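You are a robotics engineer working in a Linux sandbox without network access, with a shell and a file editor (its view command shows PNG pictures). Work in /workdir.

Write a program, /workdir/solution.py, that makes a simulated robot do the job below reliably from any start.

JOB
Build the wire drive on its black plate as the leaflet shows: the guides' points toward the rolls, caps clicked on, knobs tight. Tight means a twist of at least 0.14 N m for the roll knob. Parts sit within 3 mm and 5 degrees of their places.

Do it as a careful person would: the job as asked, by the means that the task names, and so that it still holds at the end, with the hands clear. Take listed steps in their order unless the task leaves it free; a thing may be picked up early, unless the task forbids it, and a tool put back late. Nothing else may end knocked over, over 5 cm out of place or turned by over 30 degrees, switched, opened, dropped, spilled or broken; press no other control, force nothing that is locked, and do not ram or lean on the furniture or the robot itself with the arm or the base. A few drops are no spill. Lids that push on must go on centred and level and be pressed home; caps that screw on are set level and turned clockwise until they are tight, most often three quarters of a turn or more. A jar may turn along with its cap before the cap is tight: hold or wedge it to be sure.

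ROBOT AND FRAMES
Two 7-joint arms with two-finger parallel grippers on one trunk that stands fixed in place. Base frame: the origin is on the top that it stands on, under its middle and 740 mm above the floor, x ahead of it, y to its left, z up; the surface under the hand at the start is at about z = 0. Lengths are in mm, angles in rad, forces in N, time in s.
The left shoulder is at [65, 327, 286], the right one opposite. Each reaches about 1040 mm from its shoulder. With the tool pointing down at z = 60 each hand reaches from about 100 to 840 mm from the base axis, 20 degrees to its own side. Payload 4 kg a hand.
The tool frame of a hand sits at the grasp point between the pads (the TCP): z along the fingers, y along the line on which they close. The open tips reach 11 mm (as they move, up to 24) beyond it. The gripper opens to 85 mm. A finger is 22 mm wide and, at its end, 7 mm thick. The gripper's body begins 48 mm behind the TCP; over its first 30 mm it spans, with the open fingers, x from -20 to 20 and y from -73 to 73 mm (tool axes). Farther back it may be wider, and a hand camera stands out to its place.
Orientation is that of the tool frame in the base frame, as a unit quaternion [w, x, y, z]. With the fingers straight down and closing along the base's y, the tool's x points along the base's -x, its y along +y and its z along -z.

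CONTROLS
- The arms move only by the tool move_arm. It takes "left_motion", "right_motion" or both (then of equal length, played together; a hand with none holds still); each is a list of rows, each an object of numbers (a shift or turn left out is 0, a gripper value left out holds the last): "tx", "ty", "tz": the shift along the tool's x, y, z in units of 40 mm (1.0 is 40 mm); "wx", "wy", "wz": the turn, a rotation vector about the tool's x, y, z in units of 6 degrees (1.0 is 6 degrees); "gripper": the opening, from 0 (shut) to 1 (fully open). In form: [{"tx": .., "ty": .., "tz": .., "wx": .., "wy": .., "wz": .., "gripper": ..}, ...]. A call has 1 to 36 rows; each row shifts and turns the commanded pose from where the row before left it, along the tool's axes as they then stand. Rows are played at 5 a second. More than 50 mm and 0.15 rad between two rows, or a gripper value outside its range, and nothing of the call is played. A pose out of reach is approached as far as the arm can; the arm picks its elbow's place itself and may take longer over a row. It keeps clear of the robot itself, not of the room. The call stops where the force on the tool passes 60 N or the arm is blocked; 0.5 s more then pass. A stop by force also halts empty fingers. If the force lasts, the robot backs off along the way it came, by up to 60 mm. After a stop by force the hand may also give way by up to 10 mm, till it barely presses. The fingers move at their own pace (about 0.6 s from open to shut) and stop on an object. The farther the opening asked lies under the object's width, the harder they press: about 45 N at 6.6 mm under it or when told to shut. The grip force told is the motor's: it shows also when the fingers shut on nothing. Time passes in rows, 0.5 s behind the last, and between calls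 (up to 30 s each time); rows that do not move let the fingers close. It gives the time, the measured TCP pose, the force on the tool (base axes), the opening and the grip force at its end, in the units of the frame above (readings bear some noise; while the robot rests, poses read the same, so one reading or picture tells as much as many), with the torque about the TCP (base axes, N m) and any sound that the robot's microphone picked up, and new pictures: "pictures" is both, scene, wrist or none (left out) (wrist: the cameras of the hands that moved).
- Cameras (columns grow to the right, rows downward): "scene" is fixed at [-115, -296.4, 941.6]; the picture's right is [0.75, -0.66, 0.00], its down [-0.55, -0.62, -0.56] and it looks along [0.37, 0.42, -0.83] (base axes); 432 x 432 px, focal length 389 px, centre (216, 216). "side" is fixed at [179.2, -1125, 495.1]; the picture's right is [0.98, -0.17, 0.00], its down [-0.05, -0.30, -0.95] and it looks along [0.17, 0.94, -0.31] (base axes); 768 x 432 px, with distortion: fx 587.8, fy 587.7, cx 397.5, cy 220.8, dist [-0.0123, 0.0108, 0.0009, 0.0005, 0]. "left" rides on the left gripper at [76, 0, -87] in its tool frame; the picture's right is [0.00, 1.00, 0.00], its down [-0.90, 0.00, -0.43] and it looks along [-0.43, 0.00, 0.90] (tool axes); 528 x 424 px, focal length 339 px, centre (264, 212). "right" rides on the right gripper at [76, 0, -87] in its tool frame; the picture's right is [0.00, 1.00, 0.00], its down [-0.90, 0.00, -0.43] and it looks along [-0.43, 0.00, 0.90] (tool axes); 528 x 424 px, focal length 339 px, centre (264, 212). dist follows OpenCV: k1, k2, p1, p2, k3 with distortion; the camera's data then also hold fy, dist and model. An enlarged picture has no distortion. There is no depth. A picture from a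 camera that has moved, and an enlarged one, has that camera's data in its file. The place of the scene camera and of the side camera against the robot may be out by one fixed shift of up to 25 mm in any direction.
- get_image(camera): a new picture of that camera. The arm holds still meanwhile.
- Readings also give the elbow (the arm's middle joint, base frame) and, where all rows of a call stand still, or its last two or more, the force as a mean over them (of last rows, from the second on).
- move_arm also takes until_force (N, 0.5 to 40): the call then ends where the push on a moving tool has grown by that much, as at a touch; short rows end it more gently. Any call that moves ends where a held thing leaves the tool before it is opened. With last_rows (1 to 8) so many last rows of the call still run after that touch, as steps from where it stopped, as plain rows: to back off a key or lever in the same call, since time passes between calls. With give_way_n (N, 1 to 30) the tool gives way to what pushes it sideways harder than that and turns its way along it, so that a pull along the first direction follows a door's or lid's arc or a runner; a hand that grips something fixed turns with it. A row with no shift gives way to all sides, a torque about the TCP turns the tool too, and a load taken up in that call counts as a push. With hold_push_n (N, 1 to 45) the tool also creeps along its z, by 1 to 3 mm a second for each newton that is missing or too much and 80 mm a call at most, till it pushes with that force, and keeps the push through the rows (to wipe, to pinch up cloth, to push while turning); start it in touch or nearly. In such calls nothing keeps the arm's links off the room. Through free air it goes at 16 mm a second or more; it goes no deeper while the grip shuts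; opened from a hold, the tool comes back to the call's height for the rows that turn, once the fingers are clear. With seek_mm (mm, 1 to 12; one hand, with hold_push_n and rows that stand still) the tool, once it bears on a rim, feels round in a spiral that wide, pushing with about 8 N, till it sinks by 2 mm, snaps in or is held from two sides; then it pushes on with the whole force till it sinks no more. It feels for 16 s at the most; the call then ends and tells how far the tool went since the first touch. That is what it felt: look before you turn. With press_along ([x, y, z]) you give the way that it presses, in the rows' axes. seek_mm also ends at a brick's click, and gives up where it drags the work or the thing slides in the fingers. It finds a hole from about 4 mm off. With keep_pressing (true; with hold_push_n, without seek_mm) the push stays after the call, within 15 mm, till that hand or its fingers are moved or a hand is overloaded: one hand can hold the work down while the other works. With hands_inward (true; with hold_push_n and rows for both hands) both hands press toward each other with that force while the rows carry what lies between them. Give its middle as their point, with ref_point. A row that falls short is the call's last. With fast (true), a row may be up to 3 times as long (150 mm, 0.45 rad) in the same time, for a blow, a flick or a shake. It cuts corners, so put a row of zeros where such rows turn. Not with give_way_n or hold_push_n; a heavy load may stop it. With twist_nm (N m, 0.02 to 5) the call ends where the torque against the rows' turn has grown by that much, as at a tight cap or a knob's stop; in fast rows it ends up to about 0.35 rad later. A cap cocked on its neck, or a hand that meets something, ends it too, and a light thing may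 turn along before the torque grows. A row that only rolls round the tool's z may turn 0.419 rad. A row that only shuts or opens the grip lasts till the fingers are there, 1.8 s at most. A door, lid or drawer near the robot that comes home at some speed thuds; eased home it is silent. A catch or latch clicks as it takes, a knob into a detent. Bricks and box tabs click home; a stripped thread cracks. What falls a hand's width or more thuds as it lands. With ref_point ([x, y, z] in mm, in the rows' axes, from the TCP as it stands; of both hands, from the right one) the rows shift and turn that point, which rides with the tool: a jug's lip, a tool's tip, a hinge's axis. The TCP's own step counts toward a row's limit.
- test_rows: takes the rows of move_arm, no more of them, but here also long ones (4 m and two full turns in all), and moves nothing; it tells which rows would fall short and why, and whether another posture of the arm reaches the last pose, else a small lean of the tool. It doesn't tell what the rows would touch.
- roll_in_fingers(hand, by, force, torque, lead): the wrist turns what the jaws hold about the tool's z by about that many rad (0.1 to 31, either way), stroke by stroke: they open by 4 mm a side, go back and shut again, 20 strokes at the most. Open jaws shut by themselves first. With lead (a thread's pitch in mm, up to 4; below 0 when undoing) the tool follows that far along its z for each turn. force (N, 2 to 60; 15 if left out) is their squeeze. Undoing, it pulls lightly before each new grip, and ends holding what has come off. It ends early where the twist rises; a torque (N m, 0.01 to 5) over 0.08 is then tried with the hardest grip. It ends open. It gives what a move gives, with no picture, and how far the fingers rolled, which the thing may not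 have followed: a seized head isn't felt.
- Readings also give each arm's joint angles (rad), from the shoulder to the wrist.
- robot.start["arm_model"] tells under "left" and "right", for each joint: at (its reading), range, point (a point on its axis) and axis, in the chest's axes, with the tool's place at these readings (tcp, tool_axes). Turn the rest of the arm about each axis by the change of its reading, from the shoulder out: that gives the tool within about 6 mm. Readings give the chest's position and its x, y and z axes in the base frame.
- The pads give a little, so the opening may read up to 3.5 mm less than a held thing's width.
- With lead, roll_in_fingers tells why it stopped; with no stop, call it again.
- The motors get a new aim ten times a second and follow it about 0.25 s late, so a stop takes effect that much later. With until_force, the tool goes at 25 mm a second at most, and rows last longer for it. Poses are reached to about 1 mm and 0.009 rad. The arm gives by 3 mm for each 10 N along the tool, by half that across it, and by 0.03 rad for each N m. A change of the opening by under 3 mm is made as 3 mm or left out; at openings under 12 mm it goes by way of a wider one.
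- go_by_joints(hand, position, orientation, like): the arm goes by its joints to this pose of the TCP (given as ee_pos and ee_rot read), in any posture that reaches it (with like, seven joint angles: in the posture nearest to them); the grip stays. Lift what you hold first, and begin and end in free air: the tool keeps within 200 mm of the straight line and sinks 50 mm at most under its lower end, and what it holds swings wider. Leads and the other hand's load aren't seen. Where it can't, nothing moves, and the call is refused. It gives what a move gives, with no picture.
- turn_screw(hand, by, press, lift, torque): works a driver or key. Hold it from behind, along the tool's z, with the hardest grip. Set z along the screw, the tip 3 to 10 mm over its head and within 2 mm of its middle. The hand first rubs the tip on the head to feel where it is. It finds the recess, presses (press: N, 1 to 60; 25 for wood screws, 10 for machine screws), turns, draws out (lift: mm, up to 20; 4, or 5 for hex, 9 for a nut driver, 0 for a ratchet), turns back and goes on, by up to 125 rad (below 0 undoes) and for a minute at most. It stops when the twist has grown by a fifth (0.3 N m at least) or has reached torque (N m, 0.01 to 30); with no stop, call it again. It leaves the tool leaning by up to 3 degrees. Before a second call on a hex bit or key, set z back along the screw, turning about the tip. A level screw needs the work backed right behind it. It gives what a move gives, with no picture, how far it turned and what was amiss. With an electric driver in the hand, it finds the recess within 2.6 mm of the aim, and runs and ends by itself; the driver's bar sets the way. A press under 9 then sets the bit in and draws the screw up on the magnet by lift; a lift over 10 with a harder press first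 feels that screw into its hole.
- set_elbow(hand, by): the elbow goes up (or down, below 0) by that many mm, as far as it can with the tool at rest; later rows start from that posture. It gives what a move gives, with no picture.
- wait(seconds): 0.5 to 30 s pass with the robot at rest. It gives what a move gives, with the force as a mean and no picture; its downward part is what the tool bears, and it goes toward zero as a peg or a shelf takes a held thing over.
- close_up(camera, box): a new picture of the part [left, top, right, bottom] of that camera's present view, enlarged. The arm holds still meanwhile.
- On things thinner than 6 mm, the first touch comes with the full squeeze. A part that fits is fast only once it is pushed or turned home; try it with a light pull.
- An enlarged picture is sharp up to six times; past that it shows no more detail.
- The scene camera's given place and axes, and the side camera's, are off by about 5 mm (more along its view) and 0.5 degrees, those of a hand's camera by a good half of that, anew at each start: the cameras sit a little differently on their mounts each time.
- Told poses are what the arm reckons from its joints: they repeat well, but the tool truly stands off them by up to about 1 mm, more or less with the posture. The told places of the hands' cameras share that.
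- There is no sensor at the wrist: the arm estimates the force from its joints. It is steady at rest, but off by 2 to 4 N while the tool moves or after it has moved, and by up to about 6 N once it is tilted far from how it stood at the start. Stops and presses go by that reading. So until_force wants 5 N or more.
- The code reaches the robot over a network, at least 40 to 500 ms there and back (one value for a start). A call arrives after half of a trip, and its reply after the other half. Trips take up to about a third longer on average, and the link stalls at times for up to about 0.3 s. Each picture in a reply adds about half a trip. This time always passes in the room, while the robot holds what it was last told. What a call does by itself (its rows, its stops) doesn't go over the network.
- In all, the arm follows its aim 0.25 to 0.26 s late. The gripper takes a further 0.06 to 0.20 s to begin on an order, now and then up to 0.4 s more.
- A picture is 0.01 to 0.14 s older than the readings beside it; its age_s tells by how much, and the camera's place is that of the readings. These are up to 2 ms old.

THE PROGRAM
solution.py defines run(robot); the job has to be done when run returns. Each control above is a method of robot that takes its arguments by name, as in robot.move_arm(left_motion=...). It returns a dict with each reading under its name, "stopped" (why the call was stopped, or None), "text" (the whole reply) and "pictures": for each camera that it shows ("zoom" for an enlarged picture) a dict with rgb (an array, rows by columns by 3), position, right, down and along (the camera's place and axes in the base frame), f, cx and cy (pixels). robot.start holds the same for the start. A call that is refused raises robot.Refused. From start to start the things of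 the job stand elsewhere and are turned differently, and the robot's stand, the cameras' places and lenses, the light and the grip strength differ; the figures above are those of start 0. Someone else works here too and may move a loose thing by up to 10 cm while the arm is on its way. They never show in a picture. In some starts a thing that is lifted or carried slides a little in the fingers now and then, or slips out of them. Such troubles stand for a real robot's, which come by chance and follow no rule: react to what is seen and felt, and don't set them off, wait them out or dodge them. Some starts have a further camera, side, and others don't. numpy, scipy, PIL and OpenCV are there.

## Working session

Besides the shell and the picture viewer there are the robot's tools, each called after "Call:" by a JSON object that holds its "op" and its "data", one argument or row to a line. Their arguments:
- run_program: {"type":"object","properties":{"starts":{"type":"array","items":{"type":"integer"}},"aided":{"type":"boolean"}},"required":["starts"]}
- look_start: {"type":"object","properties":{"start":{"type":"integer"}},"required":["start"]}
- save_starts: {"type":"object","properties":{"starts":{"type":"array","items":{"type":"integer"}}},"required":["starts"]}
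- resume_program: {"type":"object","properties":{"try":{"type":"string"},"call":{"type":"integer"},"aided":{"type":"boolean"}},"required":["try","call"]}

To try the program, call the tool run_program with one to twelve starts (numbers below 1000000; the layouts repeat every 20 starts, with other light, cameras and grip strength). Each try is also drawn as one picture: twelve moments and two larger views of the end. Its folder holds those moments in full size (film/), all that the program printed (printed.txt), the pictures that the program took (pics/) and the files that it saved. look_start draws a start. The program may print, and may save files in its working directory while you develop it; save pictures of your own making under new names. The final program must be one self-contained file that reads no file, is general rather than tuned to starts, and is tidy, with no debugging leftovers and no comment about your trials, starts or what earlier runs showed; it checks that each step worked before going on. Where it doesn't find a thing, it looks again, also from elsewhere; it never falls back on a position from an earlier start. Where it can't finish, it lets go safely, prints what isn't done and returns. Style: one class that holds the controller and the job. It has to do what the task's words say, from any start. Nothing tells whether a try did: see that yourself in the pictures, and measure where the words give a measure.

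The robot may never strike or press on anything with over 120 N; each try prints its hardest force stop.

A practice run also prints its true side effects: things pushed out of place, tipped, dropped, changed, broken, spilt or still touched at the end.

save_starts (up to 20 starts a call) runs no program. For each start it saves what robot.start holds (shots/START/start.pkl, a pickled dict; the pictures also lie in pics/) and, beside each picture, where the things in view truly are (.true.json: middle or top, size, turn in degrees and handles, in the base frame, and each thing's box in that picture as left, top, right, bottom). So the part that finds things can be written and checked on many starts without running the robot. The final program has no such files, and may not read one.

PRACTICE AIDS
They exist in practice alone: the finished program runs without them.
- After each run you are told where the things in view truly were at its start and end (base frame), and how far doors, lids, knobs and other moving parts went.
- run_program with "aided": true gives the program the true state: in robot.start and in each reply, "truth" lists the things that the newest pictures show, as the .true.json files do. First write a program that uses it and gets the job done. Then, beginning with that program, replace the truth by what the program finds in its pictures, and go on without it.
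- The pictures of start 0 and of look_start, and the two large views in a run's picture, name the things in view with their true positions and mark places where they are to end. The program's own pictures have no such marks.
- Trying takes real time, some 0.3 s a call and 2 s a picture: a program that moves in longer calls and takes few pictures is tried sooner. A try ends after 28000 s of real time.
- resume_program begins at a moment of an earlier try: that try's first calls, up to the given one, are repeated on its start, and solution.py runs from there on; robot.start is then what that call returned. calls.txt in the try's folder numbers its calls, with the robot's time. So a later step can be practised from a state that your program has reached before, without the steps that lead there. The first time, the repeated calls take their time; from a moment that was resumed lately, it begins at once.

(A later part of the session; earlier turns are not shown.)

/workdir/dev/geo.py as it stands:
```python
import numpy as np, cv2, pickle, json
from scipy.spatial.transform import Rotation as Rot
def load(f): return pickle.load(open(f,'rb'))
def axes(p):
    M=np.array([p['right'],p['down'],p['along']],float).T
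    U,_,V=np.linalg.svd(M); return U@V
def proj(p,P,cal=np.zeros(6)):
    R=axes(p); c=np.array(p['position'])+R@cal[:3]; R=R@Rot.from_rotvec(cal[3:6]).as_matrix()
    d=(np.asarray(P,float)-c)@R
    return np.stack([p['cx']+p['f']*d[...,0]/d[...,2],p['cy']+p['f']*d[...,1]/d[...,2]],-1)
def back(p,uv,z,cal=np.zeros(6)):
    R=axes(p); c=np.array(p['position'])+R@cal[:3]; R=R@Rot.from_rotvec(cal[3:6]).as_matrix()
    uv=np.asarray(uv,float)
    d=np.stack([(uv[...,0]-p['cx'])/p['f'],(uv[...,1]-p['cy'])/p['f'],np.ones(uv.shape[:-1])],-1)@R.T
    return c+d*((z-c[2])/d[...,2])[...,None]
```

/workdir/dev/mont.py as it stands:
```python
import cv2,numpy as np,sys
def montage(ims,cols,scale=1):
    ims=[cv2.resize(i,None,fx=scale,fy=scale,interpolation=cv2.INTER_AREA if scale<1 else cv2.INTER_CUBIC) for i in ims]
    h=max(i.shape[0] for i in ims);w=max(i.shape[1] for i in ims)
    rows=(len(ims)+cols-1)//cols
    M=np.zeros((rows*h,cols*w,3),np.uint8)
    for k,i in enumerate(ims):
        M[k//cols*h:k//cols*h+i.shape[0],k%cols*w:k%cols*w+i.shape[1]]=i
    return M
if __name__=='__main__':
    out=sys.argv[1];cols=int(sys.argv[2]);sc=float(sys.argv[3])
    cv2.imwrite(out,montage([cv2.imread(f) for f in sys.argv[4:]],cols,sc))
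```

View /workdir/dev/m1.png

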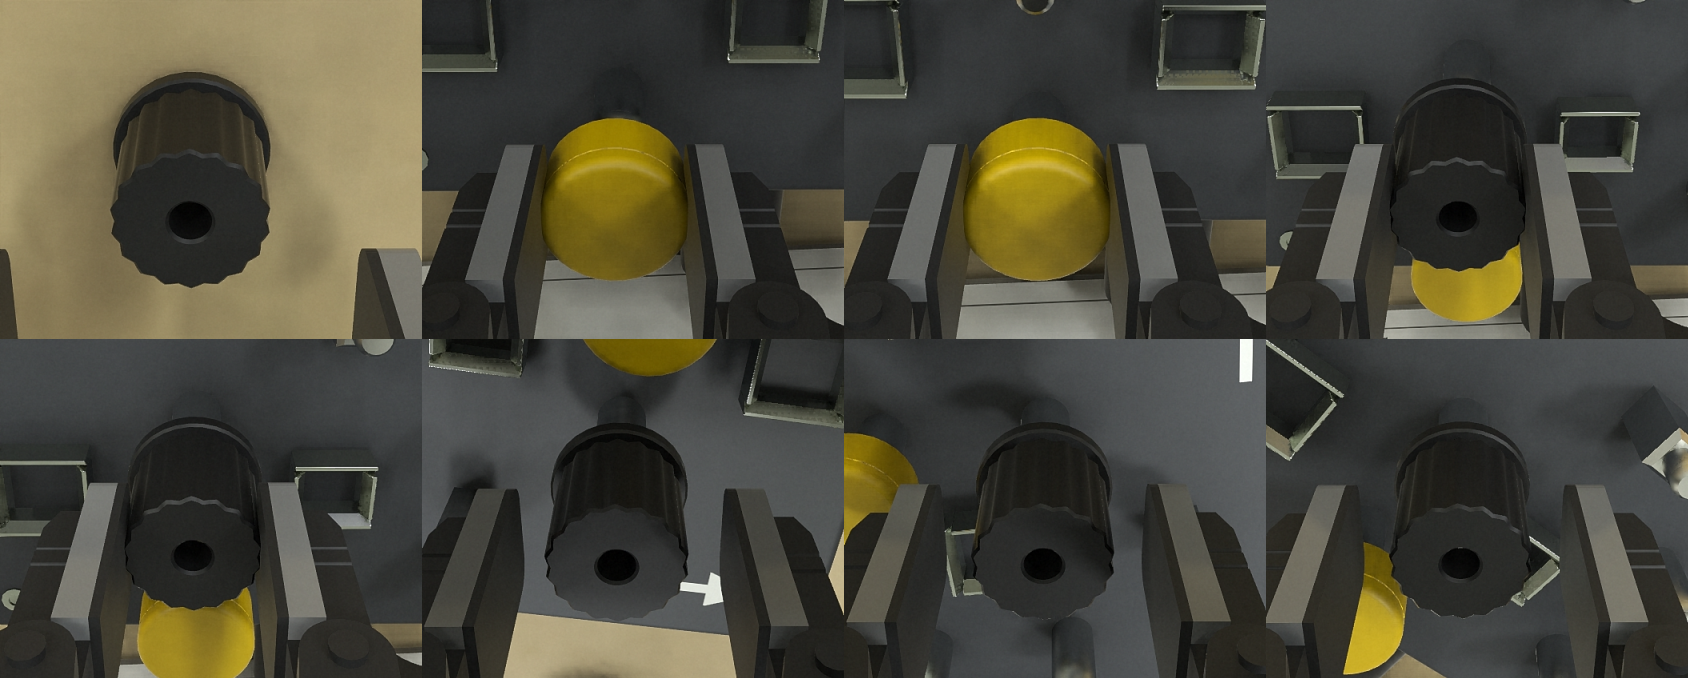

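```bash
cd /workdir; python3 - <<'E'
import pickle,numpy as np
from scipy.spatial.transform import Rotation as Rot
for h in('left','right'):
  A=[]
  for s in range(20):
    d=pickle.load(open(f'shots/{s}/start.pkl','rb'));p=d['pictures'][h];q=d[h+'_ee_rot'];R=Rot.from_quat(np.roll(q,-1)).as_matrix()
    A.append(np.r_[R.T@(p['position']-d[h+'_ee_pos']),R.T@p['along'],d[h+'_joint angles'],np.array(d['arm_model'][h]['point'][0])+d['chest position']])
  A=np.array(A);print(h,A.mean(0).round(3),A.std(0).round(3))
E
cat > solution.py <<'E'
import pickle
import numpy as np, cv2
from scipy.spatial.transform import Rotation as Rot
DOWN=np.diag([-1.,1,-1])
SIDE={'left':1,'right':-1}
def turn(axis,deg): return Rot.from_euler(axis,deg,degrees=True).as_matrix()
def tool(yaw,lean): return turn('z',yaw)@turn('y',lean)@DOWN
CAM=np.array([76.5,-.7,-86.7]); PITCH=25.45
def view(target,dist,yaw,tilt):
    R=tool(yaw,PITCH-tilt)
    along=R@turn('y',-PITCH)[:,2]
    return np.array(target,float)-dist*along-R@CAM,yaw,PITCH-tilt
class B:
    def __init__(s,robot):
        s.r=robot; s.last=robot.start
        s.cmd={h:s.pose(h) for h in SIDE}
    def pose(s,h):
        return np.array(s.last[h+'_ee_pos'],float),Rot.from_quat(np.roll(s.last[h+'_ee_rot'],-1)).as_matrix()
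    def angles(s,h):
        p,R=s.cmd[h]
        yaw=np.degrees(np.arctan2(-R[0,1],R[1,1])); lean=np.degrees(np.arctan2(*(-(turn('z',-yaw)@R)[[0,2],2])))
        w=p-309.5*R[:,2]; az=np.degrees(np.arctan2(w[1]-330*SIDE[h],w[0]-60))
        guess=az+SIDE[h]*(180-np.degrees(s.last[h+'_joint angles'][6]))
        return guess+(yaw-guess+180)%360-180,lean
    def go(s,h,p1,yaw1,lean1):
        p0,R0=s.cmd[h]; yaw0,lean0=s.angles(h); p1=np.array(p1,float)
        n=int(max(1,np.ceil(np.linalg.norm(p1-p0)/40),np.ceil(np.hypot(yaw1-yaw0,lean1-lean0)/7.5)))
        rows=[];p,R=p0,R0
        for t in np.arange(1,n+1)/n:
            q=p0+(p1-p0)*t;Q=tool(yaw0+(yaw1-yaw0)*t,lean0+(lean1-lean0)*t)
            rows.append(dict(zip(('tx','ty','tz','wx','wy','wz'),map(float,np.r_[R.T@(q-p)/40,Rot.from_matrix(R.T@Q).as_rotvec(degrees=True)/6]))));p,R=q,Q
        for i in range(0,n,36):
            s.last=s.r.move_arm(**{h+'_motion':rows[i:i+36]})
        s.cmd[h]=(p,R)
        err=np.linalg.norm(s.pose(h)[0]-p)
        if err>3 or s.last['stopped']:
            s.log.append(('short',h,p1,yaw1,lean1,s.last['text'][-300:])); s.cmd[h]=s.pose(h)
    def pic(s,h):
        s.last=s.r.wait(seconds=.5)
        s.last=s.r.get_image(camera=h); p=dict(s.last['pictures'][h]); p['hand']=h; p['joints']=s.last[h+'_joint angles']; p['truth']=s.last.get('truth'); return p
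def run(robot):
    b=B(robot); b.log=[]; pics=[]
    for h,k in SIDE.items():
        p=b.pose(h)[0]
        b.go(h,[p[0]-60,p[1],380],0,0)
    def park(h):
        k=SIDE[h]; b.go(h,[175,640*k,300],180*k,0)
    for h,k in SIDE.items():
        b.go(h,[380,330*k,380],60*k,0)
        t=b.last['t'];j=b.last[h+'_joint angles']; b.last=robot.set_elbow(hand=h,by=300); b.log.append((b.last['t']-t,j,b.last[h+'_joint angles'],b.last['text'][-100:]))
        park(h)
    for h,k in SIDE.items():
        for x,y,yaw in [(300,450,180),(520,380,135),(250,130,90),(400,0,90)]:
            b.go(h,*view([x,y*k,0],450,yaw*k,0)); pics.append(b.pic(h))
        b.go(h,[380,330*k,380],120*k,0)
        park(h)
    pickle.dump(pics,open('survey.pkl','wb')); open('log.txt','w').write('\n'.join(map(str,b.log+[(p['hand'],p['joints']) for p in pics])))
E
```

```text
left [ 7.64090e+01  1.00000e-03 -8.67780e+01 -4.30000e-01  0.00000e+00
  9.03000e-01 -8.70000e-02  3.71000e-01 -7.18000e-01  1.46400e+00
  3.24000e-01  1.47300e+00  2.51700e+00  5.99800e+01  3.29985e+02
  1.57455e+02] [0.418 0.502 0.219 0.001 0.001 0.    0.66  0.326 0.652 0.22  0.238 0.127
 0.145 0.098 0.106 0.102]
right [ 7.63910e+01  6.80000e-02 -8.68110e+01 -4.30000e-01  1.00000e-03
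  9.03000e-01  1.35000e-01  3.03000e-01 -4.30000e-01  1.52200e+00
  2.10000e-01  1.40800e+00  1.93900e+00  5.99800e+01 -3.30015e+02
  1.57455e+02] [6.590e-01 5.760e-01 1.910e-01 1.000e-03 1.000e-03 0.000e+00 6.150e-01
 2.570e-01 7.080e-01 9.100e-02 2.390e-01 8.200e-02 1.499e+00 9.800e-02
 1.060e-01 1.020e-01]
```

Call:
{"op": "run_program", "data": {
  "starts": [19]
}}

```text
start 19: the program crashed; ended at 33 s after 12 calls; force stops 0; side effects: none; picture: runs/008_start19/film.png
truly, at the start (base frame, mm): drive gear middle [376.0, 247.0, 12.0], turned -107.0 degrees; roll gear middle [221.0, 244.0, 12.0], turned -43.0 degrees; grooved feed roll middle [155.0, -129.0, 7.0], turned -33.0 degrees; roll gear middle [253.0, 80.0, 12.0], turned -80.0 degrees; grooved feed roll middle [242.0, -539.0, 7.0], turned 40.0 degrees; roll gear middle [338.0, 63.0, 12.0], turned 85.0 degrees; plain feed roll middle [224.0, -323.0, 7.0], turned 118.0 degrees; roll gear middle [124.0, 89.0, 12.0], turned 40.0 degrees; plain feed roll middle [81.0, -82.0, 7.0], turned 124.0 degrees; inlet wire guide middle [133.0, 11.0, 21.0], turned -5.0 degrees; middle wire guide middle [270.0, 129.0, 21.0], turned 5.0 degrees; outlet wire guide middle [99.0, 188.0, 21.0], turned 80.0 degrees; roll knob middle [153.0, -387.0, 14.0], turned -43.0 degrees; roll knob middle [478.0, -416.0, 14.0], turned -38.0 degrees; axle cap middle [104.0, -204.0, 8.0], turned 25.0 degrees; axle cap middle [302.0, -409.0, 8.0], turned -2.0 degrees
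truly, at the end (base frame, mm): drive gear middle [376.0, 247.0, 12.0], turned -107.0 degrees; roll gear middle [221.0, 244.0, 12.0], turned -43.0 degrees; grooved feed roll middle [155.0, -129.0, 7.0], turned -33.0 degrees; roll gear middle [253.0, 80.0, 12.0], turned -80.0 degrees; grooved feed roll middle [242.0, -539.0, 7.0], turned 40.0 degrees; roll gear middle [338.0, 63.0, 12.0], turned 85.0 degrees; plain feed roll middle [224.0, -323.0, 7.0], turned 118.0 degrees; roll gear middle [124.0, 89.0, 12.0], turned 40.0 degrees; plain feed roll middle [81.0, -82.0, 7.0], turned 124.0 degrees; inlet wire guide middle [133.0, 11.0, 21.0], turned -5.0 degrees; middle wire guide middle [270.0, 129.0, 21.0], turned 5.0 degrees; outlet wire guide middle [99.0, 188.0, 21.0], turned 80.0 degrees; roll knob middle [153.0, -387.0, 14.0], turned -43.0 degrees; roll knob middle [478.0, -416.0, 14.0], turned -38.0 degrees; axle cap middle [104.0, -204.0, 8.0], turned 25.0 degrees; axle cap middle [302.0, -409.0, 8.0], turned -2.0 degrees
Traceback (most recent call last):
  File "solution.py", line 54, in run
    b.go(h,*view([x,y*k,0],450,yaw*k,0)); pics.append(b.pic(h))
                                                      ~~~~~^^^
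  File "solution.py", line 40, in pic
    s.last=s.r.get_image(camera=h); p=dict(s.last['pictures'][h]); p['hand']=h; p['joints']=s.last[h+'_joint angles']; p['truth']=s.last.get('truth'); return p
                                                                                            ~~~~~~^^^^^^^^^^^^^^^^^^^
KeyError: 'left_joint angles'
```

```bash
cd /workdir; python3 - <<'E'
import sys; sys.path.insert(0,'dev')
from geo import *
import re
np.set_printoptions(suppress=True,precision=2)
L=open('runs/005_start0/printed.txt').read().split('\n')
Rc=np.array([[0,1,0],[-0.9028,0,-0.43],[-0.43,0,0.9028]]).T
for n in range(8):
    p=load(f'runs/005_start0/v{n}.pkl'); e=np.array(eval(re.findall(r'\[[^\]]*\]',L[n])[1]))
    R=axes(p)@Rc.T
    print(R.T@(p['position']-e), [ (load(f'runs/005_start0/z{n}_{k}.pkl')['position']-p['position']) for k in (0,3)] if n<5 else '')
E
sed -i "s/s.last=s.r.get_image(camera=h); p=dict(s.last\['pictures'\]\[h\]); p\['hand'\]=h;/g=s.r.get_image(camera=h); p=dict(g['pictures'][h]); p['hand']=h; p['ee']=s.pose(h); p['cmd']=s.cmd[h];/" solution.py
```

```text
[ 76.69  -0.85 -86.81] [array([ 0. ,  0.1, -0.1]), array([ 0. ,  0.1, -0.1])]
[ 76.94  -0.69 -86.9 ] [array([0., 0., 0.]), array([0., 0., 0.])]
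[ 76.49  -0.55 -87.02] [array([0., 0., 0.]), array([0., 0., 0.])]
[ 76.82  -0.16 -87.33] [array([0., 0., 0.]), array([0., 0., 0.])]
[ 75.93  -0.52 -86.32] [array([-0.1,  0. , -0.1]), array([0., 0., 0.])]
[ 75.53  -0.18 -86.48] 
[ 75.63   0.44 -87.  ] 
[ 76.31   0.91 -87.05] 
```

Call:
{"op": "run_program", "data": {
  "starts": [19]
}}

```text
start 19: the program ran to its end; ended at 70 s after 37 calls; force stops 0; side effects: none; picture: runs/009_start19/film.png
truly, at the start (base frame, mm): drive gear middle [376.0, 247.0, 12.0], turned -107.0 degrees; roll gear middle [221.0, 244.0, 12.0], turned -43.0 degrees; grooved feed roll middle [155.0, -129.0, 7.0], turned -33.0 degrees; roll gear middle [253.0, 80.0, 12.0], turned -80.0 degrees; grooved feed roll middle [242.0, -539.0, 7.0], turned 40.0 degrees; roll gear middle [338.0, 63.0, 12.0], turned 85.0 degrees; plain feed roll middle [224.0, -323.0, 7.0], turned 118.0 degrees; roll gear middle [124.0, 89.0, 12.0], turned 40.0 degrees; plain feed roll middle [81.0, -82.0, 7.0], turned 124.0 degrees; inlet wire guide middle [133.0, 11.0, 21.0], turned -5.0 degrees; middle wire guide middle [270.0, 129.0, 21.0], turned 5.0 degrees; outlet wire guide middle [99.0, 188.0, 21.0], turned 80.0 degrees; roll knob middle [153.0, -387.0, 14.0], turned -43.0 degrees; roll knob middle [478.0, -416.0, 14.0], turned -38.0 degrees; axle cap middle [104.0, -204.0, 8.0], turned 25.0 degrees; axle cap middle [302.0, -409.0, 8.0], turned -2.0 degrees
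truly, at the end (base frame, mm): drive gear middle [376.0, 247.0, 12.0], turned -107.0 degrees; roll gear middle [221.0, 244.0, 12.0], turned -43.0 degrees; grooved feed roll middle [155.0, -129.0, 7.0], turned -33.0 degrees; roll gear middle [253.0, 80.0, 12.0], turned -80.0 degrees; grooved feed roll middle [242.0, -539.0, 7.0], turned 40.0 degrees; roll gear middle [338.0, 63.0, 12.0], turned 85.0 degrees; plain feed roll middle [224.0, -323.0, 7.0], turned 118.0 degrees; roll gear middle [124.0, 89.0, 12.0], turned 40.0 degrees; plain feed roll middle [81.0, -82.0, 7.0], turned 124.0 degrees; inlet wire guide middle [133.0, 11.0, 21.0], turned -5.0 degrees; middle wire guide middle [270.0, 129.0, 21.0], turned 5.0 degrees; outlet wire guide middle [99.0, 188.0, 21.0], turned 80.0 degrees; roll knob middle [153.0, -387.0, 14.0], turned -43.0 degrees; roll knob middle [478.0, -416.0, 14.0], turned -38.0 degrees; axle cap middle [104.0, -204.0, 8.0], turned 25.0 degrees; axle cap middle [302.0, -409.0, 8.0], turned -2.0 degrees
```

```bash
cd /workdir; cat runs/009_start19/log.txt | cut -c1-330; python3 - <<'E'
import sys; sys.path.insert(0,'dev')
from geo import *
from mont import montage
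P=load('runs/009_start19/survey.pkl')
cv2.imwrite('dev/m1.png',montage([p['rgb'][...,::-1] for p in P],4,.8))
for p in P: print((p['ee'][0]-p['cmd'][0]).round(1),(p['position']-p['ee'][0]-p['ee'][1]@[76.4,0,-86.8]).round(1))
E
```

```text
(1.0, [-0.023, 0.012, -0.014, 1.613, -0.002, 1.515, 2.105], [-0.021, 0.014, -0.016, 1.611, 0.0, 1.515, 2.103], '0]\nchest position: [0.1, 0.1, 285.8]\nchest axes: [[1.0, 0.0, 0.0], [0.0, 1.0, 0.0], [0.0, 0.0, 1.0]]')
(0.8999999999999986, [-1.206, 0.157, -1.377, 1.578, 0.161, 1.534, 1.92], [-1.211, 0.157, -1.381, 1.578, 0.157, 1.534, 1.925], ' 1\nchest position: [0.1, 0.1, 285.8]\nchest axes: [[1.0, 0.0, 0.0], [0.0, 1.0, 0.0], [0.0, 0.0, 1.0]]')
('left', [-0.515, -0.445, 0.265, 2.159, -0.22, 1.096, 0.848])
('left', [-0.237, 0.182, 0.265, 1.651, -0.504, 1.222, 1.435])
('left', [0.049, -0.274, -0.086, 2.072, -0.478, 1.312, 1.559])
('left', [0.215, 0.19, -0.284, 1.649, -0.374, 1.124, 1.213])
('right', [-1.923, -0.49, -0.438, 2.133, -0.648, 1.466, 1.607])
('right', [-1.239, 0.353, -1.073, 1.614, -0.077, 1.112, 1.044])
('right', [-1.258, -0.531, -0.771, 2.049, -0.733, 1.742, 2.142])
('right', [-1.763, -0.627, -1.494, 1.623, -1.051, 1.695, 1.829])
[1.1 1.2 0.3] [-0.4  0.3  0.2]
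[-0.3  0.9  1. ] [-0.7  0.3  0.1]
[-0.4  1.9  0.9] [-0.7  0.1 -0.2]
[-0.4  1.   0.4] [-0.7 -0.1 -0. ]
[-0.2 -0.7  1.7] [-0.8  0.7 -0. ]
[ 0.1 -0.1  2.1] [-0.9  0.2  0. ]
[-0.1  0.1  2.4] [-0.9  0.5 -0. ]
[-0.6  0.5  2. ] [-0.8  0.2  0.1]
```

View /workdir/dev/m1.png

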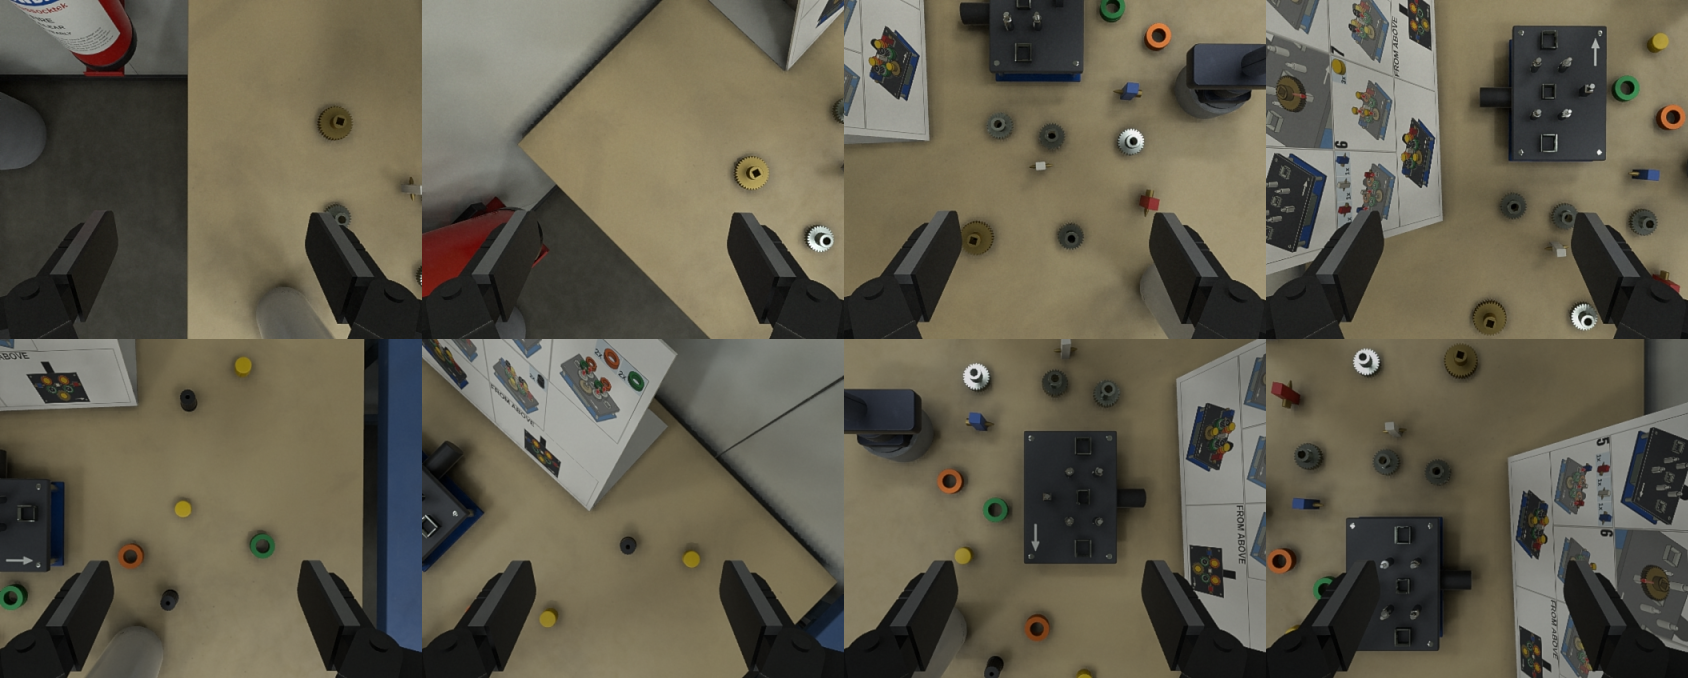

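```bash
cd /workdir; python3 - <<'E'
import sys; sys.path.insert(0,'dev')
from geo import *
np.set_printoptions(suppress=True,precision=1)
P=load('runs/009_start19/survey.pkl')
def tri(obs):
    A=np.zeros((3,3));b=np.zeros(3)
    for p,uv in obs:
        a=back(p,uv,0);c=back(p,uv,100);dd=(c-a)/np.linalg.norm(c-a);M=np.eye(3)-np.outer(dd,dd);A+=M;b+=M@a
    return np.linalg.solve(A,b)
m=lambda x,y,k:((x-422*(k%4))/.8,(y-339*(k//4))/.8)
print('bottom corners',back(P[2],m(929,140,2),0),back(P[3],m(1441,220,3),0),back(P[4],m(136,405,4),0),back(P[5],m(589,510,5),0))
print('stand back',back(P[5],m(668,427,5),0),back(P[1],m(716,0,1),0))
print('motor end',back(P[3],m(1480,97,3),25),back(P[3],m(1480,87,3),25),back(P[3],m(1480,107,3),25),'plate',back(P[3],m(1559,92,3),50))
d=load('shots/0/start.pkl')['pictures']
print(tri([(d['scene'],(283,72)),(d['side'],(480,128))]))
print(back(d['left'],(221,184),0),back(d['right'],(233,184),0),back(d['left'],(234,303),0),back(d['side'],(470,296),0),back(d['side'],(567,289),0))
# top corner from the side view, in the plane of that side edge
for y in(-132,-138):
    p=d['side'];a=back(p,(559,162),0);c=p['position'];print(c+(a-c)*(y-c[1])/(a[1]-c[1]))
print('pole',back(P[6],m(895,425,6),20),[back(P[6],m(*q,6),100) for q in[(921,390),(921,425),(850,390)]])
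E
```

```text
bottom corners [457.1  84.    0. ] [458.1  86.4   0. ] [ 469.6 -324.3    0. ] [ 466.  -329.1    0. ]
stand back [ 657.3 -324.4    0. ] [619.7  85.1   0. ]
motor end [ 393.3 -111.3   25. ] [ 393.3 -127.    25. ] [393.3 -95.6  25. ] plate [ 276.9 -112.    50. ]
[638.4 281.4 266.1]
[494.  291.7   0. ] [ 520.5 -129.9    0. ] [684.2 300.7   0. ] [ 501.7 -115.     0. ] [ 703.5 -117.3    0. ]
[ 655.7 -132.   265.2]
[ 652.8 -138.   266.6]
pole [-6.5  3.9 20. ] [array([ 74.8,  24.7, 100. ]), array([ 74.8, -20.8, 100. ]), array([-17.7,  24.7, 100. ])]
```

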